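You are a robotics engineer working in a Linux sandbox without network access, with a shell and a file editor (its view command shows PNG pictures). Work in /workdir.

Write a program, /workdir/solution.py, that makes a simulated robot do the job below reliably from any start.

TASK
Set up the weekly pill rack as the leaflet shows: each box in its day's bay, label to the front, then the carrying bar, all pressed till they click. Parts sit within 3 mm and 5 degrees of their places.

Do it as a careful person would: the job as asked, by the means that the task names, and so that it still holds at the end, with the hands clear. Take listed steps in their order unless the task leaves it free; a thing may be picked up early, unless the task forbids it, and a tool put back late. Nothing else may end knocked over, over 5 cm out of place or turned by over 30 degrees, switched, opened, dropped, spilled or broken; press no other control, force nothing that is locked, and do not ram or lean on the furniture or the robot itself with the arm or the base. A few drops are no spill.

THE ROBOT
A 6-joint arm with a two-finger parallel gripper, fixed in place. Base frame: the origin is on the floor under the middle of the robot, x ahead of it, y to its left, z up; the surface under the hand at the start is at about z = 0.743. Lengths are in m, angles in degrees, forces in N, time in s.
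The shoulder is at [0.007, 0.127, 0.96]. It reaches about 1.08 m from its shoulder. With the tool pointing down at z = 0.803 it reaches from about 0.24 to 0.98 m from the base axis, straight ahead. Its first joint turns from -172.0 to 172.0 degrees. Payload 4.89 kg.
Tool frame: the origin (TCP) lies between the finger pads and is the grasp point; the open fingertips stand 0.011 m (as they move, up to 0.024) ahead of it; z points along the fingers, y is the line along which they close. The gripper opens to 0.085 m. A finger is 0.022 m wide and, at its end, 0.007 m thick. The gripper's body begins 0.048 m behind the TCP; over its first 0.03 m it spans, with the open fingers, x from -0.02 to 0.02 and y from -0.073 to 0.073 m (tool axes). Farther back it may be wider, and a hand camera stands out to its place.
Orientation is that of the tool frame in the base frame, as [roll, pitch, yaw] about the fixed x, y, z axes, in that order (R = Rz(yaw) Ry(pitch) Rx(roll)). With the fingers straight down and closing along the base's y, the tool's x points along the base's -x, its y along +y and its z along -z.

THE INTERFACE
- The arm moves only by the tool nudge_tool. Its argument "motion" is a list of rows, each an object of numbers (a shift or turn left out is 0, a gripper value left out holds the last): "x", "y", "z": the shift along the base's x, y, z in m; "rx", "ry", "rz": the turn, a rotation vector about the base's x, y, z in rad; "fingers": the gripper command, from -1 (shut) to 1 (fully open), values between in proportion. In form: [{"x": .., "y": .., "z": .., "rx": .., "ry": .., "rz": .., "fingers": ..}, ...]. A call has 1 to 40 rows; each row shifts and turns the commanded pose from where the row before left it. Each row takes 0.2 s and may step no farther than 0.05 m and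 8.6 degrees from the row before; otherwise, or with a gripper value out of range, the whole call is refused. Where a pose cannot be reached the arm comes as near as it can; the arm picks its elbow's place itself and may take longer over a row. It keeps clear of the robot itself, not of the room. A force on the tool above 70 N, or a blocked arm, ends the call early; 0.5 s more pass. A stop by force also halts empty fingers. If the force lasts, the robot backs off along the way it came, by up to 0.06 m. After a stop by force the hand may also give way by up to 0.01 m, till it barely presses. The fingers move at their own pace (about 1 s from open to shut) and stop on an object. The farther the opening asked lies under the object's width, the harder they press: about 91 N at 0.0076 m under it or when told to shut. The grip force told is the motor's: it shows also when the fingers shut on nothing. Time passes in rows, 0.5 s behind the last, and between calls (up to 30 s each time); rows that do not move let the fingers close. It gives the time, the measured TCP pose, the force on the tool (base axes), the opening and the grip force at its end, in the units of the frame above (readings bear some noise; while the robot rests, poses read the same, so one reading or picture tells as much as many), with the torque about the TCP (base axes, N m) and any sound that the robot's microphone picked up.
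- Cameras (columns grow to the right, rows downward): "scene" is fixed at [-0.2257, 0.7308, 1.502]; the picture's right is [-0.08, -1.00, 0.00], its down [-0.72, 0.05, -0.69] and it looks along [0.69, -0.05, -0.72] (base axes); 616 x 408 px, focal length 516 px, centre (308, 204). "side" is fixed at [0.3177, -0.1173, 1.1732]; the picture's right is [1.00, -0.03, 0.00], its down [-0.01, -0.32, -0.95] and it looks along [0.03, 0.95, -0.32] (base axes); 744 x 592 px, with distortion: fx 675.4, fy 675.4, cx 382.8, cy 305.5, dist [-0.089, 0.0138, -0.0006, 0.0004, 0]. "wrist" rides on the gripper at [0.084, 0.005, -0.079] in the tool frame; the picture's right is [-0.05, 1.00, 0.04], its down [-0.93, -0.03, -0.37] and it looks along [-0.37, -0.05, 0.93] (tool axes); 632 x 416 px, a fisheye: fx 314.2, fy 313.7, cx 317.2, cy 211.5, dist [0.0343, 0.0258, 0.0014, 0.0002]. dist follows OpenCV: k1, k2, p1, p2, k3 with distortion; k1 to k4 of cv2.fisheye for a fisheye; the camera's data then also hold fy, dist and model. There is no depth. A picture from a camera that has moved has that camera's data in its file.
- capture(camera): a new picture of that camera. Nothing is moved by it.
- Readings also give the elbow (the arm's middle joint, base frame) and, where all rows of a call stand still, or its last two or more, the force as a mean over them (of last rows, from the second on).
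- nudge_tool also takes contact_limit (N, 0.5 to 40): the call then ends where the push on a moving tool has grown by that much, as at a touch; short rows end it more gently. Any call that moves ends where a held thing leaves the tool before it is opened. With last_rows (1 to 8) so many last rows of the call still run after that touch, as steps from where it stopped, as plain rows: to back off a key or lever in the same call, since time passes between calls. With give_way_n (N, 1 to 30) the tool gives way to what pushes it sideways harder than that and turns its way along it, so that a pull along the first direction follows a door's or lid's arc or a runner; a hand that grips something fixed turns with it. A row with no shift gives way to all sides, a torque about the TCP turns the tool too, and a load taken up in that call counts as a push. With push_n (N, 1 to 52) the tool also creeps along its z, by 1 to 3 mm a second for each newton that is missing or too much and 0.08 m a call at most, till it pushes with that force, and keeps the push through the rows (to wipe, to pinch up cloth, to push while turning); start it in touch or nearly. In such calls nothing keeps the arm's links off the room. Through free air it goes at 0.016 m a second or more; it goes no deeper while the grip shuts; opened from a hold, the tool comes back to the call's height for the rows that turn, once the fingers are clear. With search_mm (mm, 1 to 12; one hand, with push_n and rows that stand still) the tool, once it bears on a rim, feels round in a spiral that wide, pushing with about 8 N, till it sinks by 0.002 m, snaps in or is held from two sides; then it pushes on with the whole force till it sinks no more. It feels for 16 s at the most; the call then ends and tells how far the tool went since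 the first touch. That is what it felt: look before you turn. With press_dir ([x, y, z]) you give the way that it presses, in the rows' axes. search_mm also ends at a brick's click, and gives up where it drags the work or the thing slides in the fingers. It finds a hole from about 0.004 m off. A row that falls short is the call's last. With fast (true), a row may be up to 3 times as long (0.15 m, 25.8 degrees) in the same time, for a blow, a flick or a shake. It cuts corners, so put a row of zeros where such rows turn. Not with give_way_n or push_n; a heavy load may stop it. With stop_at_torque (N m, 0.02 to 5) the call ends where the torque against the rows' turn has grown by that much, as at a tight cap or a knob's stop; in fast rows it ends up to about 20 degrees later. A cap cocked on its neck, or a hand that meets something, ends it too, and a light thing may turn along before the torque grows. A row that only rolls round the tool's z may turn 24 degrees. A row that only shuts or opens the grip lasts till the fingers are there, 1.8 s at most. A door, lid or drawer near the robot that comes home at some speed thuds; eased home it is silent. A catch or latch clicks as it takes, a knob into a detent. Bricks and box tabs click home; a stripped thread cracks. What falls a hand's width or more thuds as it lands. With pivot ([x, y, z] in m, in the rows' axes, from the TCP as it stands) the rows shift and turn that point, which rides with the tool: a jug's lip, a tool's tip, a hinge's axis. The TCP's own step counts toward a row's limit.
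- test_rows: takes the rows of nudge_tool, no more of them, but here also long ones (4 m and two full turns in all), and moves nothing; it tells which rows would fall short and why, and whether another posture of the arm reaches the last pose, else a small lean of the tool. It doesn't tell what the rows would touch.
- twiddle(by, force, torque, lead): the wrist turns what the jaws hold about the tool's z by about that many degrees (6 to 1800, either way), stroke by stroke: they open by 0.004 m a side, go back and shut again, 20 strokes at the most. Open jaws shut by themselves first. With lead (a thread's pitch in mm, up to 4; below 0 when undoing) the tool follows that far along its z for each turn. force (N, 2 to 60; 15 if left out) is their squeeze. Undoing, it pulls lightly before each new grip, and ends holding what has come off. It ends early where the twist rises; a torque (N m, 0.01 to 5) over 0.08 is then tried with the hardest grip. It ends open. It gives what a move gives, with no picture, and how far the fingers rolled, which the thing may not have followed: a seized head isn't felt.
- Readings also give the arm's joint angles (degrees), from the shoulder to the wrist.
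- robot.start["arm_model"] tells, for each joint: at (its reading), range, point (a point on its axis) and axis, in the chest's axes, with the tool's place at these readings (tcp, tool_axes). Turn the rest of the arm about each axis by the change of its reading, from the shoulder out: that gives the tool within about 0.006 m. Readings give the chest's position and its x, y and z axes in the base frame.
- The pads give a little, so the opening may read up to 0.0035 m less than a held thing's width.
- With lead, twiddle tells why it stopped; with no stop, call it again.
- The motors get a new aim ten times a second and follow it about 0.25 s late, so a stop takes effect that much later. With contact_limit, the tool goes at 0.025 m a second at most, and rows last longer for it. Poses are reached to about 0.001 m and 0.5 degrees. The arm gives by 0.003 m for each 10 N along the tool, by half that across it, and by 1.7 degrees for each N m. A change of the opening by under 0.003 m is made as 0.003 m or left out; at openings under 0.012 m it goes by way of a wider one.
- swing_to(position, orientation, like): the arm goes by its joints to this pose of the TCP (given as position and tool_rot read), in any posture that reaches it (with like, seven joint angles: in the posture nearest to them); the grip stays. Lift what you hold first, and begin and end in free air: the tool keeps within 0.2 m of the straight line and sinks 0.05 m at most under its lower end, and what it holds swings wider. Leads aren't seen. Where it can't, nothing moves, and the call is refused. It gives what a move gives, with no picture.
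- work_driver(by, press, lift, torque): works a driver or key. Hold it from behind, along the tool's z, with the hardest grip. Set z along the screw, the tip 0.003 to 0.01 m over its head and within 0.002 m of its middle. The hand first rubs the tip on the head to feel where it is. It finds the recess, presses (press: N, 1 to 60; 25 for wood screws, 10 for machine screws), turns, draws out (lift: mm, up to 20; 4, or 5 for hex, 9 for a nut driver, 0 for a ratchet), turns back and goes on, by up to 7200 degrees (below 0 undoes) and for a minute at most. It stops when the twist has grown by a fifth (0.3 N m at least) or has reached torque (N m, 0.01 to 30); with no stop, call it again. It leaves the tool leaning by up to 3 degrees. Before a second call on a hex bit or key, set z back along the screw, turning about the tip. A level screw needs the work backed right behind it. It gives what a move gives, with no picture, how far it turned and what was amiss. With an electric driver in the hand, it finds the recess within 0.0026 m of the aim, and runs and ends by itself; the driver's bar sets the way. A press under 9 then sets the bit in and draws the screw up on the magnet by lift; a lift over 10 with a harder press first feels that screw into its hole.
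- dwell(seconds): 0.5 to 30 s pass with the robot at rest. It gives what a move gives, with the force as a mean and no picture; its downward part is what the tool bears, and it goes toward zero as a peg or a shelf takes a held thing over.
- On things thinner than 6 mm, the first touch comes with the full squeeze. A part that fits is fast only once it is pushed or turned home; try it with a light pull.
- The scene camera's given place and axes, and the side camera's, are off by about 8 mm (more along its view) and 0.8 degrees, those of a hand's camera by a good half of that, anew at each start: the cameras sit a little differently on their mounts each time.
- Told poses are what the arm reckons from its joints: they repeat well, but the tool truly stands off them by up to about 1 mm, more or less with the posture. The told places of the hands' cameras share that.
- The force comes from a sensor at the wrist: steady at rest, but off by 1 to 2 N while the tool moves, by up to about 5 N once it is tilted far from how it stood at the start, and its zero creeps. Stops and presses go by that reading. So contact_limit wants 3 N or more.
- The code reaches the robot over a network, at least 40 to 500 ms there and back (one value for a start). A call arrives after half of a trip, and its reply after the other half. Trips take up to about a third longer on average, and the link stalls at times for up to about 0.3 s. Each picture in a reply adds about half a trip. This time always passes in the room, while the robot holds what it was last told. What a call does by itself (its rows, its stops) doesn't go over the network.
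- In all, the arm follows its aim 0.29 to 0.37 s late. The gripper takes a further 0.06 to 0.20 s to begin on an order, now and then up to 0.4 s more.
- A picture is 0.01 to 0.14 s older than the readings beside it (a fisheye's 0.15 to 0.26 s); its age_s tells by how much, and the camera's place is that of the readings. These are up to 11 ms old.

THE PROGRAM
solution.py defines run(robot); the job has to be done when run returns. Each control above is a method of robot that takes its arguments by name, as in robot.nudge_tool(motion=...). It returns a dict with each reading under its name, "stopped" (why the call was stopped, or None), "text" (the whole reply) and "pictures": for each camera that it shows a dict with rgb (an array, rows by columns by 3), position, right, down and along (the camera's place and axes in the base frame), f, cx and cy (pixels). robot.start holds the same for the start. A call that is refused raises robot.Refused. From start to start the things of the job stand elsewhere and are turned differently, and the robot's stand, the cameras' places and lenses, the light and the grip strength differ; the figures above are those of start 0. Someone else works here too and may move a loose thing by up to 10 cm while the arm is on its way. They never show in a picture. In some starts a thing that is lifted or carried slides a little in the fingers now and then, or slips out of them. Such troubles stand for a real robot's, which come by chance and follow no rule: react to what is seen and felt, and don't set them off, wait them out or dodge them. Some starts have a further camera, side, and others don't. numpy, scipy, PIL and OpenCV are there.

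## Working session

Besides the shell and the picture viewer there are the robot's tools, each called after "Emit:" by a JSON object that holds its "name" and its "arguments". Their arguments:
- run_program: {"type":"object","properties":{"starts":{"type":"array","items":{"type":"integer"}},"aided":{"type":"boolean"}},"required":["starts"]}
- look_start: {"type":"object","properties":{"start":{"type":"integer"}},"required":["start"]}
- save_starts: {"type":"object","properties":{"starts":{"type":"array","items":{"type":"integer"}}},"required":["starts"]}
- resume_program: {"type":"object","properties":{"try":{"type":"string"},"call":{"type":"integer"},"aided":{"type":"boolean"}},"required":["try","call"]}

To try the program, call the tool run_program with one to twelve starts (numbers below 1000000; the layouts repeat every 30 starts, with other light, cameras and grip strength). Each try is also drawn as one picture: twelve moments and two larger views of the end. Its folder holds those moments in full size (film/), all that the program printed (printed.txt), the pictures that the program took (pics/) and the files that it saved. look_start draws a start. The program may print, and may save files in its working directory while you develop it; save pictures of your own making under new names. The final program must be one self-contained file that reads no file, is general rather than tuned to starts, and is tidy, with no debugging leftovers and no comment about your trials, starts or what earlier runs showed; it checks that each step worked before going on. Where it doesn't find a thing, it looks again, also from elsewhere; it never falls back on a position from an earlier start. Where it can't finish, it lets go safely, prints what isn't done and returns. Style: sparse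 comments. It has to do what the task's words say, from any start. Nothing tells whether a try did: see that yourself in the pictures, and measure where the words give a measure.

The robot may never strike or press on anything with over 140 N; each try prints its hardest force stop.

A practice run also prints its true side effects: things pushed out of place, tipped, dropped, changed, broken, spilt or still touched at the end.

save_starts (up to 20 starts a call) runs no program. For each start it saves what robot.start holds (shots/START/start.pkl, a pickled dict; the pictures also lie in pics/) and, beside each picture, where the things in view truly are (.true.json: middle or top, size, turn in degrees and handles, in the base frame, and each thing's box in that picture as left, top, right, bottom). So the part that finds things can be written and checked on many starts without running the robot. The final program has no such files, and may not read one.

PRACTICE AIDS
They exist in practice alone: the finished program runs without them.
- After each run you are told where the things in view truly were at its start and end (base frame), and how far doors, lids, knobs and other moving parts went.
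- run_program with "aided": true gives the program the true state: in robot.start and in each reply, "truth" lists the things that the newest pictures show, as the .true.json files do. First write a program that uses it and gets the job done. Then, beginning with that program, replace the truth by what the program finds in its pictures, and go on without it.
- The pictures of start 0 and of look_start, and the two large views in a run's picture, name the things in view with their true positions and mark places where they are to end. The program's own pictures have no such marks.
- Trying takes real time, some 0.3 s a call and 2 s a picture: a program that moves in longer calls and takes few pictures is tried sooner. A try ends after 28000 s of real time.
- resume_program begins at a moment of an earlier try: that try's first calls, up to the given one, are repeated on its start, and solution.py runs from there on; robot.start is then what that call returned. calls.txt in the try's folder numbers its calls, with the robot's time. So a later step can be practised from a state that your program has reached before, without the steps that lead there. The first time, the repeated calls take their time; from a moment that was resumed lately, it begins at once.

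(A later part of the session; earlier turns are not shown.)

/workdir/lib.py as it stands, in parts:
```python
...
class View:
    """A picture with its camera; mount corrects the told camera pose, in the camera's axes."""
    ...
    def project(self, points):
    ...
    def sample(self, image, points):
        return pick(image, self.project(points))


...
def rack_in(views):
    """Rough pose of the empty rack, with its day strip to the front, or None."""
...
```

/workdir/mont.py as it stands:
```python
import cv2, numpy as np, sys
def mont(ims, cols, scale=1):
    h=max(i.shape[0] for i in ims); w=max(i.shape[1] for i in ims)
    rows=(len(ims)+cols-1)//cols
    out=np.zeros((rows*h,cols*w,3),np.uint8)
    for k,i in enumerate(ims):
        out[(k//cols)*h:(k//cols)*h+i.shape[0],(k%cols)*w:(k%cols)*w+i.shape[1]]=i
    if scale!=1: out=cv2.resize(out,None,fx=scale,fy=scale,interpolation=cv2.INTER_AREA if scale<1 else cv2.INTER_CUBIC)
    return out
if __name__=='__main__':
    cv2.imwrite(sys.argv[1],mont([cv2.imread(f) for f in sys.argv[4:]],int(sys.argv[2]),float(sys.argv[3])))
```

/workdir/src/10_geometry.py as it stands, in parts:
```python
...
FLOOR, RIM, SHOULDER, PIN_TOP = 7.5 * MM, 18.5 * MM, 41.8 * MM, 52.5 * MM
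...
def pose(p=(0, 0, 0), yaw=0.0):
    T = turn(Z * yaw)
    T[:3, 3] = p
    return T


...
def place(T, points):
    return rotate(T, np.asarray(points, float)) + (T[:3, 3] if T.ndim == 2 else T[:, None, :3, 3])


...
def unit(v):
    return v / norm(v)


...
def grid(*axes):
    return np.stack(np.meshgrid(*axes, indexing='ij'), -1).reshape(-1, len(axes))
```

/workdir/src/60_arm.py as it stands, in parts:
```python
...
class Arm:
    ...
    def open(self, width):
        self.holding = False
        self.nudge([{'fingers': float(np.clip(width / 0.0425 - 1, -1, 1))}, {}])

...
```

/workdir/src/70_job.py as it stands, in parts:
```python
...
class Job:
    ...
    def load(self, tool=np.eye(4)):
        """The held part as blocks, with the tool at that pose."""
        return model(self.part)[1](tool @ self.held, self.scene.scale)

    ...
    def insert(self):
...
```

```bash
cd /workdir && cat src/70_job.py | tail -n +421; cat rec.py drop.py ed.py
```

```text
        T, others, behind = scene.parts[part], scene.blocks(part), scene.rack[:3, 1]
        outline, hull = place(T, edges.points * scene.scale), arm.hull(0.004, 0)

        def room(points, enough):
            return min(clearance(points, others), enough) - arm.trespass(points + 0.02 * behind)

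        way = max((0.035 * pose(yaw=a * DEG)[:3, 0] for a in range(0, 360, 15)),
                  key=lambda d: sum(room(outline + s * d, 0.04) + 0.1 * room(T[None, :3, 3] + s * d, 0.1) for s in (0.3, 0.6, 1)))
        tops = [np.r_[B[:2, 3], 2 * B[2, 3] - foot([(B, half)])[2]] for B, half in body(T, scene.scale)[:2]]
        hands = [tipped(hand(top, scene.ahead + a * DEG), lean * DEG, behind) @ pose(-fingertip(0) * Z)
                 for top, a, lean in product(tops, (0, 90, -90), (0, 20, 35))]
        G = max(hands, key=lambda G: reachable(nudged(G, 0.06 * Z)) + room(place(G, hull), 0.01) - 0.01 * G[2, 2])
        note(' DRAG', rotate(inv(scene.rack), way) * 1000, G[2, :3], room(place(G, hull), 0.01) * 1000)
        arm.open(0.004)
        arm.move(nudged(G, 0.06 * Z))
        if arm.feel(nudged(G, -0.02 * Z)):
            arm.shift(way, 0.004, push_n=5, press_dir=[0, 0, -1])
            scene.parts[part] = nudged(T, way)
        self.balked.clear()
        self.unsure.add(part)
        self.stand_clear()

    def advance(self, part):
        """Takes the part to its seat, or else a step that makes this possible."""
        arm, scene = self.arm, self.scene
        views = scene.locate(part, part == BAR or part in self.unsure)
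        grip = self.choose_grip(part, True)
        if grip is None:
            return self.drag(part)
        self.pick_up(part, grip, views)
        if grip.aside is not None:
            return self.set_aside(grip.aside)
        self.check_held()
        clicks = arm.clicks
        if scene.in_seat(part, scene.parts[part]) and self.proves_fast():
            self.stand_clear()
        else:
            self.carry()
            self.insert()
            self.press(part, clicks)
        self.confirm(part)

    def recover(self):
        """Frees the hand after a setback and makes sure of the rack again."""
        arm, scene = self.arm, self.scene
        arm.unload()
        if arm.holding:
            self.set_aside(min(restings(self.part, self.held, scene.rack), key=lambda r: r[1])[0])
        elif self.part in scene.parts:
            scene.parts[self.part] = arm.tool @ self.held
        self.stand_clear()
        scene.check_rack()

    def fit(self, part):
        trouble = None
        for _ in range(ATTEMPTS):
            try:
                if trouble:
                    self.recover()
                trouble = self.part = None
                self.advance(part)
            except (Setback, self.arm.robot.Refused) as setback:
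                trouble = setback
                self.unsure.add(part)
                print(f'{NAMES[part]}: {setback}')
                note('SETBACK', setback)
            if part in self.scene.seated:
                return
        self.recover()
        raise Setback(f'{NAMES[part]} could not be fitted')

    def withdraw(self):
        """Leaves the hand empty and clear, whatever went before."""
        arm = self.arm
        with suppress(Setback, arm.robot.Refused):
            if arm.holding:
                arm.feel(nudged(arm.tool, (self.scene.level - 0.02 - foot(self.load(arm.tool))[2]) * Z))
                self.release()
        arm.rise(TABLE_Z + 0.22)


def run(robot):
    job = Job(robot)
    try:
        job.scene.find_rack()
        job.scene.survey()
        for part in range(len(NAMES)):
            note(NAMES[part])
            job.fit(part)
    except (Setback, robot.Refused) as setback:
        print(f'Stopped: {setback}')
    job.withdraw()
    left = [name for part, name in enumerate(NAMES) if part not in job.scene.seated]
    print('Not done: ' + ', '.join(left) if left else 'All seven boxes and the carrying bar have clicked home.')


import pickle as _pk
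_run = run
_LOG = []
np.set_printoptions(suppress=True, linewidth=200, precision=2)


def note(*a):
    print(f'[{len(_LOG) - 1}]', *[round(float(x), 2) if isinstance(x, (float, np.floating)) else x for x in a], file=open('notes.txt', 'a'))


def show(A, B):
    d = gap(np.eye(4), inv(A) @ B)
    return np.r_[d[:3] / MM, d[3:] / DEG]


def truth_note(job, part, T):
    key = 'car' if part == BAR else DAYS[part][:3].lower()
    for t in _LOG[-1][2].get('truth') or []:
        if t['name'][:3] == key:
            c = place(T, Z * 0.0219 * job.scene.scale) if part == BAR else T[:3, 3]
            note('   truth-est (tool axes)', (np.array(t['centre']) - c) @ job.arm.tool[:3, :3] * 1000, t['tilt'])


class _Rec:
    def __init__(self, robot):
        self._r = robot; self.start = robot.start; self.Refused = robot.Refused
        _LOG.append(('start', {}, robot.start))

    def __getattr__(self, name):
        def f(**kw):
            r = getattr(self._r, name)(**kw)
            _LOG.append((name, kw, r))
            if r.get('heard'): note('   heard', r['heard'])
            if 'stopped' in r and r['stopped'] and 'as much as was asked' not in r['stopped']: note('   STOPPED', r['stopped'])
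            return r
        return f


def run(robot):
    try:
        _run(_Rec(robot))
    finally:
        _pk.dump(_LOG, open('log.pkl', 'wb'))


# test harness: lets go of things on the way
_DROP = dict(box=0.0, bar=1.0, most=6, tilt=12)
ATTEMPTS = 24
_count = {}
_insert = Job.carry


def _dropping_insert(self):
    rng = np.random.default_rng(int(self.scene.scale * 1e7) + len(_LOG))
    arm = self.arm
    if _count.get(self.part, 0) < _DROP['most'] and rng.random() < _DROP['bar' if self.part == BAR else 'box']:
        _count[self.part] = _count.get(self.part, 0) + 1
        self.lift()
        T = self.tool_at_seat(CARRY - (SHOULDER if self.part == BAR else FLOOR))
        if self.part != BAR:
            d = gap(arm.tool, T)
            T = nudged(arm.tool, d * min(rng.uniform(0.2, 1.15), 1) * [1, 1, 1, 0, 0, 0])
            T = tipped(T, rng.uniform(0, _DROP['tilt']) * DEG, rotate(self.scene.rack, np.array([rng.uniform(-2, 2), 1, 0])))
            v = unit(d[:3] * [1, 1, 0]) * rng.uniform(0, 0.02)
        else:
            v = self.scene.rack[:3, 1] * rng.uniform(-0.012, 0)
            T = nudged(T, np.r_[self.scene.rack[:3, 1] * rng.uniform(-0.03, 0.07), 0, 0, rng.uniform(-.12, .12)])
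            T = tipped(T, rng.uniform(-1, 1) * _DROP['tilt'] * DEG, self.scene.rack[:3, 1])
        arm.move(nudged(T, -1.5 * v), 0.02)
        note('DROP')
        arm.nudge([{'fingers': arm.opening / .0425 - 0.7, 'x': v[0], 'y': v[1]}] * 3 + [{}] * 4)
    _insert(self)


Job.carry = _dropping_insert
def sub(p, pairs):
    s=open(p).read()
    for old,new in pairs:
        if isinstance(old,tuple):
            i=s.index(old[0]); j=s.index(old[1],i); s=s[:i]+new+s[j:]
        else:
            assert s.count(old)==1,(p,old,s.count(old)); s=s.replace(old,new)
    open(p,'w').write(s)
```

```bash
cd /workdir && cat src/20_view.py src/30_rack.py src/40_boxes.py src/45_loose.py
```

```text
# ---------------------------------------------------------------- pictures

class View:
    """A picture with its camera; mount corrects the told camera pose, in the camera's axes."""

    def __init__(self, picture, mount=np.zeros(6), tool=None, opening=0.0, balance=1.0):
        self.rgb = (picture['rgb'] * balance).astype(np.float32)
        u, _, vt = np.linalg.svd(np.array([picture[k] for k in ('right', 'down', 'along')], float).T)
        self.told = pose(picture['position'])
        self.told[:3, :3] = u @ vt
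        self.focal = np.array([picture['f'], picture.get('fy', picture['f'])])
        self.centre = np.array([picture['cx'], picture['cy']])
        self.dist = np.array(picture.get('dist', np.zeros(4)), float)
        self.fisheye = picture.get('model') == 'fisheye'
        self.size = np.array(self.rgb.shape[1::-1])
        self.tool = tool
        self.fingers = [] if tool is None else finger_blocks(tool, opening)
        self.remount(mount)

    def remount(self, mount):
        self.camera = self.told @ nudged(np.eye(4), mount)
        self.eye = self.camera[:3, 3]

    def within(self, T):
        """The same view, placed in the frame T."""
        view, back = copy(self), inv(T)
        view.told, view.fingers = back @ self.camera, [(back @ F, half) for F, half in self.fingers]
        view.remount(np.zeros(6))
        return view

    def project(self, points):
        q = (points - self.eye) @ self.camera[:3, :3]
        r = np.hypot(q[..., 0], q[..., 1]) + 1e-12
        k = self.dist
        if self.fisheye:
            t = np.arctan2(r, q[..., 2])
            s = t * t
            t = t * (1 + s * (k[0] + s * (k[1] + s * (k[2] + s * k[3]))))
        else:
            t = np.minimum(r / np.maximum(q[..., 2], 1e-6), 1.2)
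            t = t * (1 + k[0] * t ** 2 + k[1] * t ** 4)
        return q[..., :2] * (t / r)[..., None] * self.focal + self.centre

    def sees(self, points, blocks=()):
        uv = self.project(points)
        inside = ((uv > 6) & (uv < self.size - 7)).all(1)
        return inside & ~hidden(self.eye, points, [*blocks, *self.fingers])

    def sample(self, image, points):
        return pick(image, self.project(points))


def pick(image, uv):
    flat = uv.reshape(-1, 2).astype(np.float32)
    rows = np.pad(flat, ((0, -len(flat) % 1024), (0, 0))).reshape(-1, 1024, 2)
    values = cv2.remap(image, rows, None, cv2.INTER_LINEAR)
    return values.reshape(-1, *image.shape[2:])[:len(flat)].reshape(uv.shape[:-1] + image.shape[2:])


def finger_blocks(tool, opening):
    y = opening / 2
    shapes = (([-.013, y - .001, -.035], [.013, y + .014, .025]), ([-.022, y - .012, -.1], [.022, y + .04, -.017]))
    return [block(tool, np.multiply(lo, [1, s, 1]), np.multiply(hi, [1, s, 1])) for lo, hi in shapes for s in (-1, 1)]


def saturation(rgb):
    return 1 - (rgb.min(-1) + 4) / (rgb.max(-1) + 4)


def disc(size):
    return cv2.getStructuringElement(cv2.MORPH_ELLIPSE, (size, size))


def ground(T, half_x, half_y, step):
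    """A regular grid of points in the xy plane of T."""
    xs, ys = np.arange(-half_x, half_x, step), np.arange(-half_y, half_y, step)
    return place(T, grid(xs, ys, [0.0])).reshape(len(xs), len(ys), 3)


def patches(mask, points, step, areas):
    """Middle, direction, length, width and fill of each patch of a mask over a ground grid."""
    count, labels, stats, _ = cv2.connectedComponentsWithStats(mask.astype(np.uint8), connectivity=4)
    for i in range(1, count):
        area = stats[i, cv2.CC_STAT_AREA] * step ** 2
        if areas[0] < area < areas[1]:
            inside = points[labels == i]
            (x, y), (a, b), angle = cv2.minAreaRect(inside[:, :2].astype(np.float32))
            yaw = (angle + 90 * (b > a)) * DEG
            yield np.array([x, y, inside[0, 2]]), yaw, max(a, b), min(a, b), area / ((a + step) * (b + step))


# ---------------------------------------------------------------- edge models

# Per point: place, direction, the way out of its face, the normal of the face beyond, kind.
Edges = namedtuple('Edges', 'points along out beyond kind')
ANY, DARKER, OUTLINE = range(3)


def edge(a, b, out, kind, step, beyond=(0, 0, 0), trim=3 * MM):
    a, b = np.asarray(a, float), np.asarray(b, float)
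    length = norm(b - a)
    count = max(2, int((length - 2 * trim) / step) + 1)
    along = (b - a) / length
    return [(a + along * s, along, out, beyond, kind) for s in np.linspace(trim, length - trim, count)]


def frame_edges(x0, x1, y0, y1, z, kind, step, sign=1):
    return (edge([x0, y0, z], [x1, y0, z], -sign * Y, kind, step) + edge([x0, y1, z], [x1, y1, z], sign * Y, kind, step)
            + edge([x0, y0, z], [x0, y1, z], -sign * X, kind, step) + edge([x1, y0, z], [x1, y1, z], sign * X, kind, step))


def gather(rows):
    return Edges(*(np.array(column) for column in zip(*rows)))


def rack_edges(filled=()):
    rows = frame_edges(-124.9 * MM, 124.9 * MM, -29.7 * MM, 29.7 * MM, RIM, DARKER, 7 * MM)
    for day in range(7):
        x = (day - 3) * PITCH
        if day in filled:
            rows = [r for r in rows if abs(r[0][0] - x) > PITCH / 2]
            rows += frame_edges(*(LABEL + [x, x, 0, 0]), FLOOR + 2 * BOX[2], DARKER, 4 * MM)
        else:
            rows += frame_edges(x - 14.95 * MM, x + 14.95 * MM, -25.25 * MM, 25.25 * MM, RIM, DARKER, 7 * MM, -1)
    if filled:
        rows += edge([-.1217, -.0492, FLOOR], [.1217, -.0492, FLOOR], -Y, DARKER, 7 * MM)
        rows += [r for r in frame_edges(-.15, .15, -.0313, .0305, FLOOR, DARKER, 4 * MM) if abs(r[0][0]) > 0.13]
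    return gather(rows)


def rack_blocks(T, scale):
    shapes = [([-.151, -.031, 0], [.151, .031, FLOOR - .0004]), ([-.122, -.049, 0], [.122, -.031, FLOOR - .0004]),
              ([-.1245, -.0293, 0], [.1245, .0293, RIM - .0004])]
    for x in (-POST_X, POST_X):
        shapes += [([x - .008, -.008, 0], [x + .008, .008, SHOULDER]), ([x - .005, -.005, 0], [x + .005, .005, PIN_TOP])]
    return [block(T, np.multiply(lo, scale), np.multiply(hi, scale)) for lo, hi in shapes]


def block_edges(lo, hi, kind, step, top_kind):
    rows = []
    for axis, a, b in product(range(3), (0, 1), (0, 1)):
        i, j = (axis + 1) % 3, (axis + 2) % 3
        ends = np.array([lo, hi], float)
        ends[:, i], ends[:, j] = ends[a, i], ends[b, j]
        out, beyond = np.eye(3)[i] * (2 * a - 1), np.eye(3)[j] * (2 * b - 1)
        rows += edge(*ends, out, top_kind if (out + beyond)[2] > 0 else kind, step, beyond)
    return rows


def box_blocks(T, scale):
    return [(T, (BOX - np.array([0.2, 0.2, 0.7]) * MM) * scale)]


def bar_edges():
    rows = block_edges(*BEAM, OUTLINE, 4 * MM, ANY) + block_edges(*HANDLE, OUTLINE, 3 * MM, OUTLINE)
    for x, a in product((-POST_X, POST_X), np.arange(16) * np.pi / 8):
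        radial = np.array([np.cos(a), np.sin(a), 0])
        rows.append((np.array([x, 0, BEAM[1, 2]]) + 4.7 * MM * radial, np.cross(Z, radial), -radial, np.zeros(3), DARKER))
    return gather(rows)


def bar_blocks(T, scale):
    shapes = (BEAM, HANDLE, UPRIGHT, UPRIGHT - (UPRIGHT[:, 0].sum(), 0, 0))
    return [block(T, (lo + 0.2 * MM) * scale, (hi - 0.2 * MM) * scale) for lo, hi in shapes]


RACK_EDGES = rack_edges()
BAR_EDGES = bar_edges()
BOX_OUTLINE = block_edges(0.5 * MM * Z - BOX, BOX - 0.5 * MM * Z, OUTLINE, 3 * MM, OUTLINE)
LABEL_OUTLINE = frame_edges(*LABEL, BOX[2], DARKER, 1.5 * MM)
BLANK_EDGES = gather(BOX_OUTLINE)
LABEL_EDGES = gather(LABEL_OUTLINE)
BOX_EDGES = gather(BOX_OUTLINE + LABEL_OUTLINE)


# ---------------------------------------------------------------- fitting

Match = namedtuple('Match', 'view points pixels normals tried')
Fit = namedtuple('Fit', 'pose support count')


def match(view, edges, T, scale, blocks, reach):
    """Finds the picture's edge within reach (pixels) of each visible point of the model."""
    points = place(T, edges.points * scale)
    out, beyond = rotate(T, edges.out), rotate(T, edges.beyond)
    sight = view.eye - points
    outline = (sight * out).sum(1) * (sight * beyond).sum(1) <= 0
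    keep = view.sees(points, blocks) & (outline | (edges.kind == ANY))
    if not keep.any():
        return Match(view, np.zeros((0, 3)), np.zeros((0, 2)), np.zeros((0, 2)), 0)
    points, kind = points[keep], edges.kind[keep, None]
    uv = view.project(points)
    along = view.project(points + 1e-4 * rotate(T, edges.along[keep])) - uv
    along /= norm(along, axis=1, keepdims=True) + 1e-12
    normal = along[:, ::-1] * [-1, 1]
    normal *= np.sign(((view.project(points + 1e-4 * (out + beyond)[keep]) - uv) * normal).sum(1, keepdims=True))

    steps = np.arange(-reach - 2, reach + 2.01, 0.5)
    spots = uv[:, None, None] + steps[:, None, None] * normal[:, None, None] + np.arange(-2, 3)[:, None] * along[:, None, None]
    profile = pick(view.rgb, spots).mean(2)
    slope = 2 * gaussian_filter1d(profile, 1.4, axis=1, order=1)
    strength = norm(slope, axis=2)
    fitting = (kind != DARKER) | (slope.sum(2) < 0)
    peak = (strength >= np.roll(strength, 1, 1)) & (strength > np.roll(strength, -1, 1)) & (strength > 4)
    merit = (peak & fitting & (np.abs(steps) <= reach)) * strength * np.exp(-0.5 * (steps / reach) ** 2)
    found = merit.max(1) > 0
    best = merit.argmax(1)[found]
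    a, b, c = (strength[found, best + i] for i in (-1, 0, 1))
    offset = steps[best] + 0.25 * (a - c) / np.minimum(a - 2 * b + c, -1e-6)
    return Match(view, edges.points[keep][found], uv[found] + offset[:, None] * normal[found], normal[found], len(points))


def misfit(matches, T, scale):
    return np.concatenate([((m.view.project(place(T, m.points * scale)) - m.pixels) * m.normals).sum(1) for m in matches])


def solve(errors, start, spread):
    """Least squares that shrugs off stray errors (pixels), with a prior of that spread about zero."""
    def terms(u):
        e = errors(u * spread) / 0.5
        return np.r_[np.sign(e) * np.sqrt(np.log1p(e * e)), u]
    return least_squares(terms, start / spread, method='lm', max_nfev=200).x * spread


def rate(matches, T, scale):
    good = int((np.abs(misfit(matches, T, scale)) < 1.0).sum())
    return Fit(T, good / max(sum(m.tried for m in matches), 1), good)


def refine(views, edges, body, T, scale, spread, blocks=(), reaches=(5, 3, 2)):
    """Moves T, by about spread at most, till the model's edges lie on those of the pictures."""
    d = np.zeros(6)
    for reach in reaches:
        now = nudged(T, d)
        matches = [match(v, edges, now, scale, [*blocks, *body(now, scale)], reach) for v in views]
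        d = solve(lambda step: misfit(matches, nudged(T, step), scale), d, spread)
    return rate(matches, nudged(T, d), scale)


def support(views, edges, T, scale, blocks):
    return rate([match(v, edges, T, scale, blocks, 2) for v in views], T, scale)


def leeway(xy, z, tilt, yaw):
    """Spread of a pose in the base axes, from mm and degrees."""
    return np.maximum([xy * MM, xy * MM, z * MM, tilt * DEG, tilt * DEG, yaw * DEG], 1e-7)


def search(score, seeds, spread, count=3000, rounds=4):
    """Random search for the best pose, narrowing around the best ones so far."""
    rng = np.random.default_rng(0)
    best = np.array(seeds)
    for _ in range(rounds):
        tries = nudged(best[np.arange(count) % len(best)], rng.uniform(-1, 1, (count, 6)) * spread)
        tries = np.concatenate([best, tries])
        scores = np.concatenate([score(part) for part in np.array_split(tries, len(tries) // 500 + 1)])
        order = np.argsort(-scores)[:12]
        best, spread, count = tries[order], spread * 0.35, min(count, 500)
    return best[0], scores[order[0]]


# ---------------------------------------------------------------- finding the rack

def rack_guesses(views):
    """Poses of pale patches of the rack's size within reach, the likeliest first."""
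    step = 3 * MM
    points = ground(pose([0, 0, TABLE_Z + RIM]), 1.15, 1.15, step)
    found = []
    for view, tint in product(views, (0, 1.5)):
        rgb = view.sample(cv2.GaussianBlur(view.rgb, (0, 0), 0.8), points)
        pale = cv2.morphologyEx(rgb.min(2) - tint * np.ptp(rgb, axis=2), cv2.MORPH_CLOSE, np.ones((3, 3)))
        for level in range(20, 250, 6):
            for p, yaw, length, width, fill in patches(pale > level, points, step, (0.012, 0.036)):
                if 0.27 < length < 0.38 and 0.065 < width < 0.115 and fill > 0.55 and 0.35 < norm(p[:2]) < 0.98:
                    found.append((p, yaw))
    guesses = []
    while found:
        groups = [[f for f in found if norm(f[0] - p) < 0.04] for p, _ in found]
        group = max(groups, key=len)
        p, yaw = group[len(group) // 2]
        guesses.append(pose(p - RIM * Z, yaw + np.pi * (np.sin(bearing(p) - yaw) < 0)))
        found = [f for f in found if norm(f[0] - p) > 0.08]
    return guesses


def spot_rack(view, guess, spread):
    """Fit of the empty rack in one picture, searched for widely around the guess."""
    grey = cv2.GaussianBlur(view.rgb.min(2), (0, 0), 1.0)
    inner, outer = (RACK_EDGES.points + s * 2 * MM * RACK_EDGES.out for s in (-1, 1))

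    def contrast(poses):
        return np.clip(view.sample(grey, place(poses, inner)) - view.sample(grey, place(poses, outer)), -20, 20).mean(1)

    T, _ = search(contrast, [guess], spread, 5000)
    return refine([view], RACK_EDGES, rack_blocks, T, 1.0, leeway(3, 5, 0.7, 1), reaches=(3, 2, 2))


def rack_in(views):
    """Rough pose of the empty rack, with its day strip to the front, or None."""
    fits = [(spot_rack(view, guess @ pose(0.009 * Y), leeway(18, 25, 0, 3)), view)
            for guess, view in product(rack_guesses(views)[:5], views) if view.sees(guess[None, :3, 3]).all()]
    fit, view = max(fits, key=lambda pair: pair[0].count, default=(None, None))
    if fit is None or fit.count < 130:
        return None
    strip = grid(np.linspace(-0.11, 0.11, 40), [-0.041], [FLOOR])
    return max((fit.pose, fit.pose @ pose(yaw=np.pi)), key=lambda T: view.sample(view.rgb, place(T, strip)).mean())


def top_picture(view, T, half_x, half_y):
    return cv2.GaussianBlur(view.sample(view.rgb, ground(T, half_x, half_y, 2 * MM)), (0, 0), 1.0)


def find_again(view, portrait, region, radius):
    """The pose in the region at which the view looks most like an earlier top picture."""
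    found = []
    for yaw in np.arange(-90, 91, 2) * DEG:
        T = region @ pose(yaw=yaw)
        likeness = cv2.matchTemplate(top_picture(view, T, radius, radius), portrait, cv2.TM_CCOEFF_NORMED)
        corner = np.unravel_index(likeness.argmax(), likeness.shape)
        found.append((likeness.max(), T @ pose([*((2 * np.array(corner) + portrait.shape[:2]) * MM - radius), 0])))
    return max(found, key=lambda pair: pair[0])[1]


def calibrate(views, seen):
    """Rack pose, scale and camera mount that agree with all views; seen is the rack's pose in each."""
    matches = [match(v, RACK_EDGES, T, 1.0, rack_blocks(T, 1.0), 2) for v, T in zip(views, seen)]
    start = pose(seen[-1][:3, 3], bearing(seen[-1][:3, 0]))
    spread = np.r_[leeway(30, 30, 0, 3), np.array([5, 5, 9]) * MM, [0.6 * DEG] * 3, 0.05]

    def errors(x):
        for v in views:
            v.remount(x[6:12])
        return misfit(matches, nudged(start, x[:6]), 1 + x[12])

    x = least_squares(lambda u: np.r_[errors(u * spread), u], np.zeros(13)).x * spread
    for _ in range(2):
        x = solve(errors, x, spread)
        errors(x)
        T, scale = nudged(start, x[:6]), 1 + x[12]
        matches = [match(v, RACK_EDGES, T, scale, rack_blocks(T, scale), 2) for v in views]
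    return rate(matches, T, scale), scale, x[6:12]


# ---------------------------------------------------------------- finding the boxes

LABEL_MIDDLE = np.array([0, LABEL[2:].mean(), BOX[2]])
LABEL_SPOTS = LABEL_MIDDLE + grid(np.linspace(-11, 11, 8), np.linspace(-5, 5, 4), [0]) * MM
LID_SPOTS = BOX[2] * Z + grid(np.linspace(-11.5, 11.5, 5), np.linspace(-7.5, 21.5, 6), [0]) * MM
AROUND_LID = np.array([p + 2.5 * MM * out for p, _, out, _, _ in
                       frame_edges(-BOX[0], BOX[0], -BOX[1], BOX[1], BOX[2], ANY, 5 * MM)])


def hue(rgb):
    r, g, b = np.moveaxis(rgb, -1, 0)
    return np.arctan2(np.sqrt(3) * (g - b), 2 * r - g - b)


def lid_colour(view, T, scale):
    return np.median(view.sample(view.rgb, place(T, LID_SPOTS * scale)), 0)


def labels(view, region, half_x, half_y):
    """Places in the plane of the region that show dark print on a pale ground."""
    points = ground(region, half_x, half_y, MM)
    rgb = view.sample(view.rgb, points)
    paper = cv2.morphologyEx(rgb, cv2.MORPH_CLOSE, disc(9))
    ink = (1 - (rgb.mean(2) + 20) / (paper.mean(2) + 20)) * (np.ptp(rgb, axis=2) < 0.3 * paper.min(2)) * (paper.min(2) > 70)
    ink = cv2.GaussianBlur(ink, (0, 0), 4.5)
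    coloured = cv2.dilate(cv2.erode(saturation(cv2.blur(rgb, (3, 3))), np.ones((11, 11))), np.ones((37, 37))) > 0.1
    return points[coloured & (ink > 0.025) & (ink == cv2.dilate(ink, np.ones((11, 11))))]


def upright_boxes(view, region, half_x, half_y, scale, blocks):
    """Fits of the boxes that stand on the region, found by their labels."""
    angle, sat = hue(view.rgb), saturation(view.rgb)
    tint = np.minimum(sat / 0.1, 2)
    looks = np.dstack([tint * np.cos(angle), tint * np.sin(angle), 1.2 * sat, 0.7 * np.log(view.rgb.max(2) + 10)]).astype(np.float32)

    def likeness(poses):
        poses = poses @ pose(-LABEL_MIDDLE * scale)
        lid, label, around = (view.sample(looks, place(poses, s * scale)) for s in (LID_SPOTS, LABEL_SPOTS, AROUND_LID))
        unlike = [np.minimum(norm(c - lid.mean(1, keepdims=True), axis=2), 1).mean(1) for c in (lid, label, around)]
        return unlike[1] + unlike[2] - 2 * unlike[0] + np.minimum(2 * lid[..., 2].mean(1), 0.5) - label[..., 2].mean(1)

    fits = []
    for p in labels(view, region @ pose(2 * BOX[2] * scale * Z), half_x, half_y):
        T, score = search(likeness, [pose(p)], leeway(6, 0, 0, 180), 2500, 3)
        T = T @ pose(-LABEL_MIDDLE * scale)
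        if score > 1.3 and saturation(lid_colour(view, T, scale)) > 0.1:
            fit = refine([view], BOX_EDGES, box_blocks, T, scale, leeway(3, 0.3, 0, 5), blocks, (3, 2, 2))
            label = support([view], LABEL_EDGES, fit.pose, scale, blocks)
            if fit.support > 0.6 and fit.count > 55 and label.count > 11:
                fits.append(fit)
    fits.sort(key=lambda fit: -fit.count)
    return [f for i, f in enumerate(fits) if all(norm(gap(f.pose, g.pose)[:3]) > 0.02 for g in fits[:i])]


def lettering(view, T, scale, half_x, half_y):
    """The print around the origin of T, at two pixels to the nominal millimetre."""
    spots = grid(np.arange(-half_x, half_x, 0.5), np.arange(-half_y, half_y, 0.5), [0]) * MM * scale
    grey = view.sample(view.rgb.max(2), place(T, spots)).reshape(int(4 * half_x), -1)
    return cv2.GaussianBlur(grey, (0, 0), 1.0) - cv2.GaussianBlur(grey, (0, 0), 5.0)


# ---------------------------------------------------------------- finding things by their colour

def colour_mask(view, angle, width, least):
    """How far each pixel has that hue, with at least that saturation."""
    rgb = cv2.GaussianBlur(view.rgb, (0, 0), 0.8)
    near = np.clip(2.5 - 2 * np.abs(wrap(hue(rgb) - angle)) / width, 0, 1)
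    return (near * np.clip(5 * saturation(rgb) / least - 4.5, 0, 1) * (rgb.max(2) > 18)).astype(np.float32)


def blobs(view, mask, region, radius):
    """Merits and places of the patches of a box's size in a mask."""
    points = ground(region, radius, radius, 2 * MM)
    flat = view.sample(mask, points)
    merit = cv2.GaussianBlur(flat, (0, 0), 5) - cv2.GaussianBlur(flat, (0, 0), 16)
    peaks = (merit > 0.2) & (merit == cv2.dilate(merit, np.ones((21, 21))))
    return list(zip(merit[peaks], points[peaks]))


def outline_score(views, masks, edges, scale, blur=1.5):
    """A score of poses: the model should fill its mask and no more."""
    masks = [cv2.GaussianBlur(m, (0, 0), blur) for m in masks]
    points, out, beyond = (a[edges.kind != DARKER][::3] for a in (edges.points, edges.out, edges.beyond))
    inner, outer = (points * scale + s * blur * MM * (out + beyond) for s in (-1, 1))

    def score(poses):
        total = 0
        for view, mask in zip(views, masks):
            spots = place(poses, inner)
            sight = view.eye - spots
            outline = (sight * rotate(poses, out)).sum(2) * (sight * rotate(poses, beyond)).sum(2) < 0
            contrast = view.sample(mask, spots) - view.sample(mask, place(poses, outer))
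            total = total + (contrast * outline).sum(1) / (outline.sum(1) + 1e-9)
        return total / len(views)
    return score


def label_evidence(views, masks, T, scale, blocks):
    """Positive where a label shows at its place on the lid, negative where the box's colour does."""
    spots, total = place(T, LABEL_SPOTS * scale), 0
    for view, mask in zip(views, masks):
        sight = view.eye - spots[0]
        seen = view.sees(spots, blocks) * max(sight @ T[:3, 2] / norm(sight) - 0.15, 0)
        total += (seen * (1 - 2 * view.sample(mask, spots))).mean()
    return total


def distinct(poses, count):
    """The first few poses in which a box would not look alike."""
    for _ in range(count):
        yield poses[0]
        poses = poses[np.abs((poses * poses[0])[:, :3, :3].sum(1)).min(1) < np.cos(25 * DEG)]


def spot_box(views, masks, near, scale, blocks):
    """Fit of a box that lies anyhow near a pose."""
    points = near[:3, 3] + grid(*[np.arange(-40, 41, 4) * MM] * 3)
    whole = [cv2.morphologyEx(m, cv2.MORPH_CLOSE, disc(35)) for m in masks]
    votes = np.prod([v.sample(cv2.GaussianBlur(m, (0, 0), 14), points) for v, m in zip(views, whole)], 0)
    middle = points[(votes >= 0.6 * votes.max()) & (norm(points - points[votes.argmax()], axis=1) < 0.03)].mean(0)
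    rough, score = (outline_score(views, whole, BLANK_EDGES, scale, blur) for blur in (3, 1.5))
    flat = [pose(middle, yaw * DEG) @ turn(rest * DEG) for rest in (0 * X, 90 * X, 90 * Y) for yaw in range(0, 180, 10)]
    tilted = nudged(pose(middle), np.c_[np.zeros((1500, 3)), Rotation.random(1500, 0).as_rotvec()])
    fits = []
    for seeds, count, tilt in ((np.array(flat), 4, 0), (tilted, 10, 15)):
        for T in distinct(seeds[np.argsort(-rough(seeds))], count):
            T, _ = search(rough, [T], leeway(6, 6, tilt, 15), 300, 2)
            T, _ = search(score, [T], leeway(2.5, 2.5, tilt / 2, 8), 200, 2)
            fits.append(refine(views, BLANK_EDGES, box_blocks, T, scale, leeway(3, 3, tilt / 2, 8), blocks, (4, 3, 2, 2)))
    best = max(fits, key=lambda fit: fit.support + score(fit.pose[None])[0])
    other = refine(views, BLANK_EDGES, box_blocks, best.pose @ turn(Y * np.pi / 2), scale, leeway(3, 3, 5, 5), blocks, (3, 2, 2))
    ways = [fit._replace(pose=fit.pose @ turn(np.pi * axis)) for fit in (best, other) for axis in (0 * X, X, Y, Z)]
    T = max(ways, key=lambda fit: fit.support + label_evidence(views, masks, fit.pose, scale, blocks)).pose
    free, flat = (refine(views, BOX_EDGES, box_blocks, start, scale, leeway(3, 3, tilt, 5), blocks, (3, 2, 2))
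                  for start, tilt in ((T, 5), (levelled(T), 0)))
    return flat if flat.support > free.support - 0.06 else free


def streaks(view, mask, region):
    """Poses of the patches of the bar's size in a mask."""
    points = ground(region, 0.5, 0.4, 2 * MM)
    return [pose(p, yaw) for p, yaw, length, width, _ in patches(view.sample(mask, points) > 0.5, points, 2 * MM, (0.0025, 0.02))
            if length > 0.2 and width < 0.13]


def spot_bar(views, masks, near, scale, blocks):
    """Fit of the bar, standing, lying or leaning along the x axis of a pose."""
    shaded = [np.maximum(m, v.rgb.max(2) < 0.6 * np.average(v.rgb.max(2), weights=m + 1e-9)) for v, m in zip(views, masks)]
    score = outline_score([v.within(near) for v in views], shaded, BAR_EDGES, scale)
    slides = np.array([pose(x * MM * X) for x in range(-20, 21)])
    fits = []
    for roll, tilt in product((0, 94, -94), (0, 1)):
        spread = np.array([0.025, 0.025, 0.035, tilt * 45 * DEG, tilt * 12 * DEG, 6 * DEG])
        T, _ = search(score, [turn(roll * DEG * X)], spread, 4000 + 4000 * tilt, 5)
        for _ in range(2):
            T = T @ slides[score(T @ slides).argmax()]
            fits.append(refine(views, BAR_EDGES, bar_blocks, near @ T, scale, leeway(3, 3, 3 * tilt, 1), blocks))
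            T = inv(near) @ fits[-1].pose
    return max(fits, key=lambda fit: fit.support + score(inv(near) @ fit.pose[None])[0])
```

```bash
cd /workdir && ls runs | tail -20; df -h /workdir | tail -1; cat calls.py moved.py pic.py; grep -n -A30 '^\[40[5-9]\]' runs/016_start20/notes.txt | head -50
```

```text
006_start7
006_start8
008_start0
009_start10
009_start3
010_start21
010_start3
011_start14
011_start17
011_start5
011_start9
013_start16
013_start18
014_start14
014_start20
014_start9
015_start20
015_start22
016_start20
016_start25
/dev/vda        252G  5.1G   77G   7% /
import pickle,sys,numpy as np
L=pickle.load(open('runs/'+sys.argv[1]+'/log.pkl','rb'))
ids=[]
for a in sys.argv[2:]:
    ids+=range(int(a.split('-')[0]),int(a.split('-')[-1])+1)
for i in ids:
    n,k,r=L[i]
    if n=='capture': print(i,'capture'); continue
    m=k.get('motion',[])
    print(i,len(m),np.round([sum(x.get(a,0) for x in m)*1000 for a in 'xyz'],1),{a:b for a,b in k.items() if a!='motion'},r['time'],r['position'],r['tool_rot'],r['force'],r['moment'],r['gripper_width'],r['grasp_force'],(r['stopped'] or '')[:60],r.get('heard',''))
import pickle,sys,numpy as np
L=pickle.load(open('runs/'+sys.argv[1]+'/log.pkl','rb'))
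last={}
for i,(n,k,r) in enumerate(L):
    for t in r.get('truth') or []:
        key=t['name'][:3]
        if key in sys.argv[2:]:
            if key not in last: print(i,t)
            if key in last and np.linalg.norm(np.subtract(t['centre'],last[key][1]['centre']))>.0015: print(last[key][0],'->',i,key,t['centre'],t['yaw'],t['tilt'],r.get('position'),r.get('tool_rot'))
            last[key]=(i,t)
import pickle,sys,cv2
from mont import mont
L=pickle.load(open('runs/'+sys.argv[1]+'/log.pkl','rb'))
ims=[]
for i in map(int,sys.argv[4:]):
    while L[i][0]!='capture': i+=1
    im=list(L[i][2]['pictures'].values())[0]['rgb'][:,:,::-1].copy(); cv2.putText(im,str(i),(5,25),0,.8,(0,255,255),2); ims.append(im)
cv2.imwrite('tmp/a.png',mont(ims,int(sys.argv[2]),float(sys.argv[3])))
```

```bash
cd /workdir && awk -F'[][]' '$2>=395 && $2<=470' runs/016_start20/notes.txt | cut -c1-170 | head -40; python calls.py 016_start20 413-424 | cut -c1-260; python moved.py 016_start25 rac pil| cut -c1-300 | head; python calls.py 016_start25 276-282 | cut -c1-250
```

```text
[395] DROP
[396] SETBACK it slipped out of the fingers
[400]   rack view 0.36 59 [-0.66  2.75 -0.   -0.    0.    1.77]
[404]   rack view 0.75 124 [-0.27  5.71  0.   -0.    0.    0.09]
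[410]  examined 0.95 571 [ 0.26 -1.92 39.86] [-0.   -0.01  1.  ]
[410]  grip 0.03 12.96 13.0 [ 0.    0.01 -1.  ] False
[413]  above 0.88 0.72 115 [0.01 0.11 0.01 0.44 0.   0.01]
[413]    truth-est (tool axes) [-0.18 -0.43  0.25] 0
[417]  grasped 12.94 45.0 [-0.1   0.   41.92]
[418]  in hand 0.89 55 [ 0.02  0.29 -0.88] [-0.5  -0.    0.05]
[418]    truth-est (tool axes) [-0.37 -0.09  0.26] 0
[419]    heard snap
[421] SETBACK it is caught in the rack
[425]   rack view 0.8 131 [-0.02 -0.1   0.   -0.   -0.   -0.01]
[431]  examined 0.94 573 [-0.02 -0.18 42.88] [-0.   -0.01  1.  ]
[431]  grip 0.03 12.96 13.0 [ 0.    0.01 -1.  ] False
[434]  above 0.88 0.63 101 [ 0.01 -0.04 -0.01 -0.11  0.01 -0.02]
[434]    truth-est (tool axes) [0.15 0.17 0.27] 0
[436]  grasped 12.94 42.8 [ 0.24 -0.   42.3 ]
[437]  in hand 0.85 53 [ 0.03 -0.07 -0.27] [-0.18 -0.   -0.22]
[437]    truth-est (tool axes) [0.08 0.04 0.27] 0
[440] SETBACK it is caught in the rack
[444]   rack view 0.81 133 [ 0.48 -0.38  0.   -0.   -0.   -0.13]
[450]  examined 0.94 569 [-0.19  0.31 42.69] [-0.   -0.01  1.  ]
[450]  grip 0.03 12.96 13.0 [ 0.    0.01 -1.  ] False
[453]  above 0.89 0.78 121 [-0.03  0.14  0.01  0.54 -0.02  0.03]
[453]    truth-est (tool axes) [0.52 0.03 0.09] 0
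[459]  grasped 12.94 39.1 [-0.31  0.   42.18]
[460]  in hand 0.84 52 [ 0.01  0.14 -0.14] [-0.43 -0.   -0.01]
[460]    truth-est (tool axes) [0.48 0.52 0.09] 0
[463] SETBACK it is caught in the rack
[467]   rack view 0.8 132 [-0.28  0.52  0.   -0.    0.   -0.07]
413 capture
414 20 [ -0.3   0.9 -68.5] {'contact_limit': 4} 828.7 [0.4023, 0.6472, 0.8349] [179.8, -0.2, 143.2] [-0.4, 0.1, 0.9] [-0.01, -0.06, 0.01] 0.0264 0.0  
415 3 [-0.2  1.3  0.3] {} 830.1 [0.4016, 0.6486, 0.8351] [-179.7, 0.0, 143.2] [-0.1, 0.1, 0.6] [-0.01, -0.01, -0.01] 0.0264 0.0  
416 3 [ 0.3 -0.1  0.1] {} 831.5 [0.4017, 0.6486, 0.8351] [-179.7, 0.0, 143.2] [-0.5, 0.1, 0.3] [-0.02, -0.07, -0.02] 0.0264 0.0  
417 2 [0 0 0] {} 833.3 [0.4016, 0.6485, 0.835] [-179.8, 0.5, 143.2] [-0.4, 0.1, 0.0] [0.02, -0.05, 0.0] 0.0131 45.0  
418 capture
419 5 [0. 0. 5.] {} 835.5 [0.4017, 0.6488, 0.8384] [-179.9, 0.5, 143.2] [-0.4, 0.5, -5.3] [0.0, -0.12, -0.02] 0.0131 44.7  snap
420 4 [-0.1 -0.3 -3.4] {} 837.1 [0.402, 0.6493, 0.8382] [-179.9, 0.5, 143.2] [0.8, 2.6, 1.7] [-0.04, -0.08, -0.01] 0.0131 44.8  
421 2 [0 0 0] {} 838.7 [0.4018, 0.6483, 0.8373] [-179.8, 0.0, 143.2] [-0.3, 0.1, 0.2] [0.0, -0.05, -0.01] 0.0248 0.1  
422 7 [ 0.   0.  45.9] {} 841.0 [0.4019, 0.6481, 0.8829] [-179.8, 0.0, 143.2] [-0.2, 0.5, -0.2] [-0.07, -0.03, -0.02] 0.0248 0.0  
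423 2 [0 0 0] {} 843.1 [0.4019, 0.6481, 0.8829] [-179.8, 0.0, 143.2] [-0.1, 0.3, 0.0] [-0.04, -0.02, -0.02] 0.0848 0.0  
424 14 [13.  15.9 -3.2] {} 846.8 [0.4156, 0.6638, 0.8798] [179.9, 0.0, -135.1] [-0.7, 0.2, 0.5] [-0.03, -0.1, -0.01] 0.0848 0.1  
1 {'name': 'pill rack leaflet', 'centre': [0.64, 0.892, 0.871], 'size': [0.42, 0.193, 0.265], 'yaw': -35.0, 'tilt': 0, 'foot_top_z': [0.738, 1.004]}
276 17 [0.3 0.5 9.5] {} 635.7 [0.3564, 0.4493, 0.859] [115.0, 0.1, -38.5] [-0.8, 3.7, 1.0] [-0.03, -0.11, 0.43] 0.0112 20.2  
277 24 [  0.1   0.5 -85.4] {'contact_limit': 4} 640.8 [0.3564, 0.449, 0.7858] [114.9, 0.1, -38.5] [-0.5, 2.9, 2.7] [0.02, -0.09, 0.35] 0.0112 19.4 stopped in row 21: the force on the tool changed by as much  
278 2 [0 0 0] {} 642.7 [0.3564, 0.449, 0.7858] [115.0, 0.1, -38.5] [-0.3, 3.2, 2.0] [0.04, -0.1, 0.35] 0.0324 0.1  
279 6 [10.1 12.8 -0. ] {} 645.0 [0.3664, 0.4621, 0.7858] [115.0, 0.1, -38.5] [-0.9, 2.8, 1.7] [0.04, -0.14, 0.37] 0.0324 0.0  
280 9 [28.1 35.6 21.1] {} 647.8 [0.393, 0.496, 0.8064] [114.5, 0.1, -38.4] [-3.0, 0.8, 1.1] [-0.11, -0.04, 0.45] 0.0319 0.0  
281 8 [ 0.   0.  70.4] {} 650.5 [0.3942, 0.4976, 0.8767] [115.0, 0.1, -38.5] [-0.6, 3.5, 2.5] [0.08, -0.18, 0.38] 0.0324 0.0  
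282 2 [0 0 0] {} 652.8 [0.3943, 0.4975, 0.8766] [115.0, 0.1, -38.2] [-0.2, 3.2, 1.8] [0.03, -0.11, 0.32] 0.0852 0.0  
```

View /workdir/start0/pics/000_scene.png

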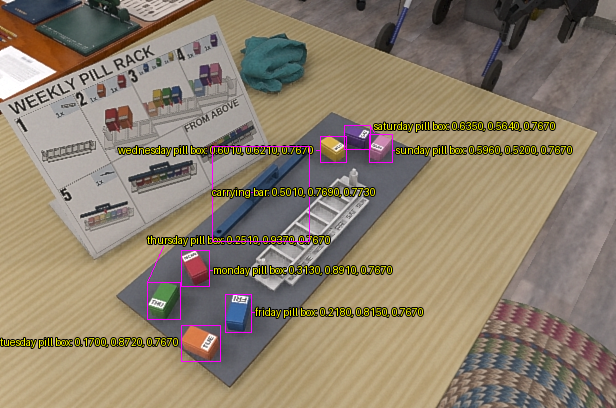

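```bash
cd /workdir && ls; ls shots | tr '\n' ' '; python - <<'E'
import json,glob
for t in json.load(open(sorted(glob.glob('shots/0/pics/*scene*.true.json'))[0])): print(t)
E
```

```text
base.py
boxes.pkl
cal.pkl
calls.py
drop.py
ed.py
episodes.pkl
exam.py
fit0.py
geo.py
lib.py
mk_dbg.sh
mont.py
moved.py
moverack.py
o1.py
pic.py
pics
prep.py
rec.py
runs
shots
show_ep.py
slides.py
solution.py
src
src_bak2
start0
t_bar.py
t_box.py
t_col.py
t_d2.py
t_dims.py
t_ep.py
t_ep2.py
t_guess.py
t_miss.py
t_reach.py
t_tum.py
t_txt.py
tmp
x3.npy
0 1 10 11 12 13 14 15 16 17 18 19 2 20 21 22 23 24 25 26 27 28 29 3 4 5 6 7 8 9 time_s
things
```

```bash
cd /workdir && cat src/10*.py src/20*.py src/30*.py > tmp/part.py && python - <<'E'
import sys,json,glob,pickle
sys.path.insert(0,'tmp')
from part import *
from mont import mont
ims=[]
for s in (0,3,7,11,14,18,20,25,28):
    st=pickle.load(open(f'shots/{s}/start.pkl','rb'))
    vs=[View(p) for p in st['pictures'].values()]
    T=rack_in(vs)
    v=View(st['pictures']['scene']); im=st['pictures']['scene']['rgb'][:,:,::-1].copy()
    for y,c in ((-.18,(0,255,0)),(-.23,(0,0,255))):
        uv=v.project(place(T,[[-.15,y,0],[.15,y,0]])).astype(int)
        cv2.line(im,tuple(map(int,uv[0])),tuple(map(int,uv[1])),c,2)
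    ims.append(im)
cv2.imwrite('tmp/a.png',mont(ims,3,0.75))
E
```

```text
(no output)
```

View /workdir/tmp/a.png

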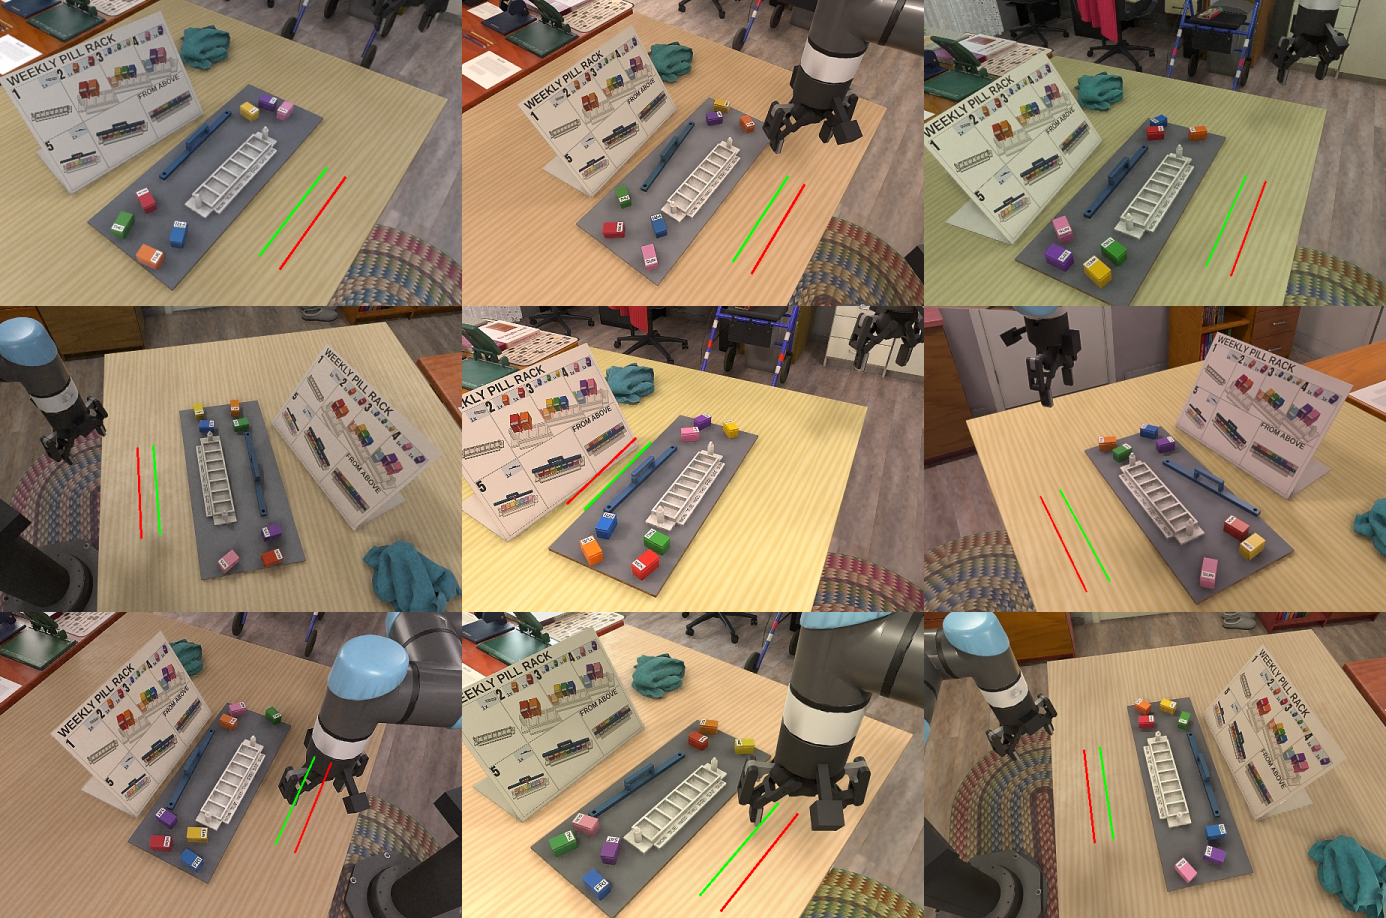

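```bash
cd /workdir && python - <<'E'
import sys,json,glob,pickle
sys.path.insert(0,'tmp')
from part import *
strip = grid(np.linspace(-0.11, 0.11, 40), [-0.041], [FLOOR])
for f in sorted(glob.glob('runs/*/log.pkl')):
    try: L=pickle.load(open(f,'rb'))
    except Exception as e: continue
    c=[r for n,k,r in L if n=='capture']
    if not c or 'wrist' not in c[0]['pictures']: continue
    v=View(c[0]['pictures']['wrist'])
    T=rack_in([v])
    print(f.split('/')[1], None if T is None else [int(v.sample(v.rgb, place(A, strip)).mean()) for A in (T,T@pose(yaw=np.pi))]+[round(float(T[:2,1]@unit(T[:2,3])),2)], end='; ')
E
```

```text
005_start3 [166, 102, 0.99]; 005_start4 [174, 121, 1.0]; 006_start0 [143, 85, 0.97]; 006_start1 [155, 95, 0.99]; 006_start11 [161, 113, 1.0]; 006_start12 [126, 78, 1.0]; 006_start15 [202, 117, 0.99]; 006_start19 [176, 104, 0.97]; 006_start2 [162, 75, 1.0]; 006_start23 [169, 90, 0.97]; 006_start24 [123, 61, 1.0]; 006_start26 [188, 114, 0.98]; 006_start7 [145, 74, 0.99]; 006_start8 [130, 76, 0.99]; 008_start0 [148, 84, 0.98]; 009_start10 [197, 119, 1.0]; 009_start3 [165, 102, 0.99]; 010_start21 [208, 115, 0.99]; 010_start3 [166, 102, 0.99]; 011_start14 [172, 101, 1.0]; 011_start17 [169, 100, 1.0]; 011_start5 [213, 122, 1.0]; 011_start9 [171, 97, 1.0]; 013_start16 [173, 103, 0.98]; 013_start18 [151, 96, 0.98]; 014_start14 [171, 101, 1.0]; 014_start20 [172, 84, 0.98]; 014_start9 [171, 97, 1.0]; 015_start20 [172, 84, 0.98]; 015_start22 [194, 123, 1.0]; 016_start20 [171, 84, 0.98]; 016_start25 [159, 85, 1.0]; 
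```

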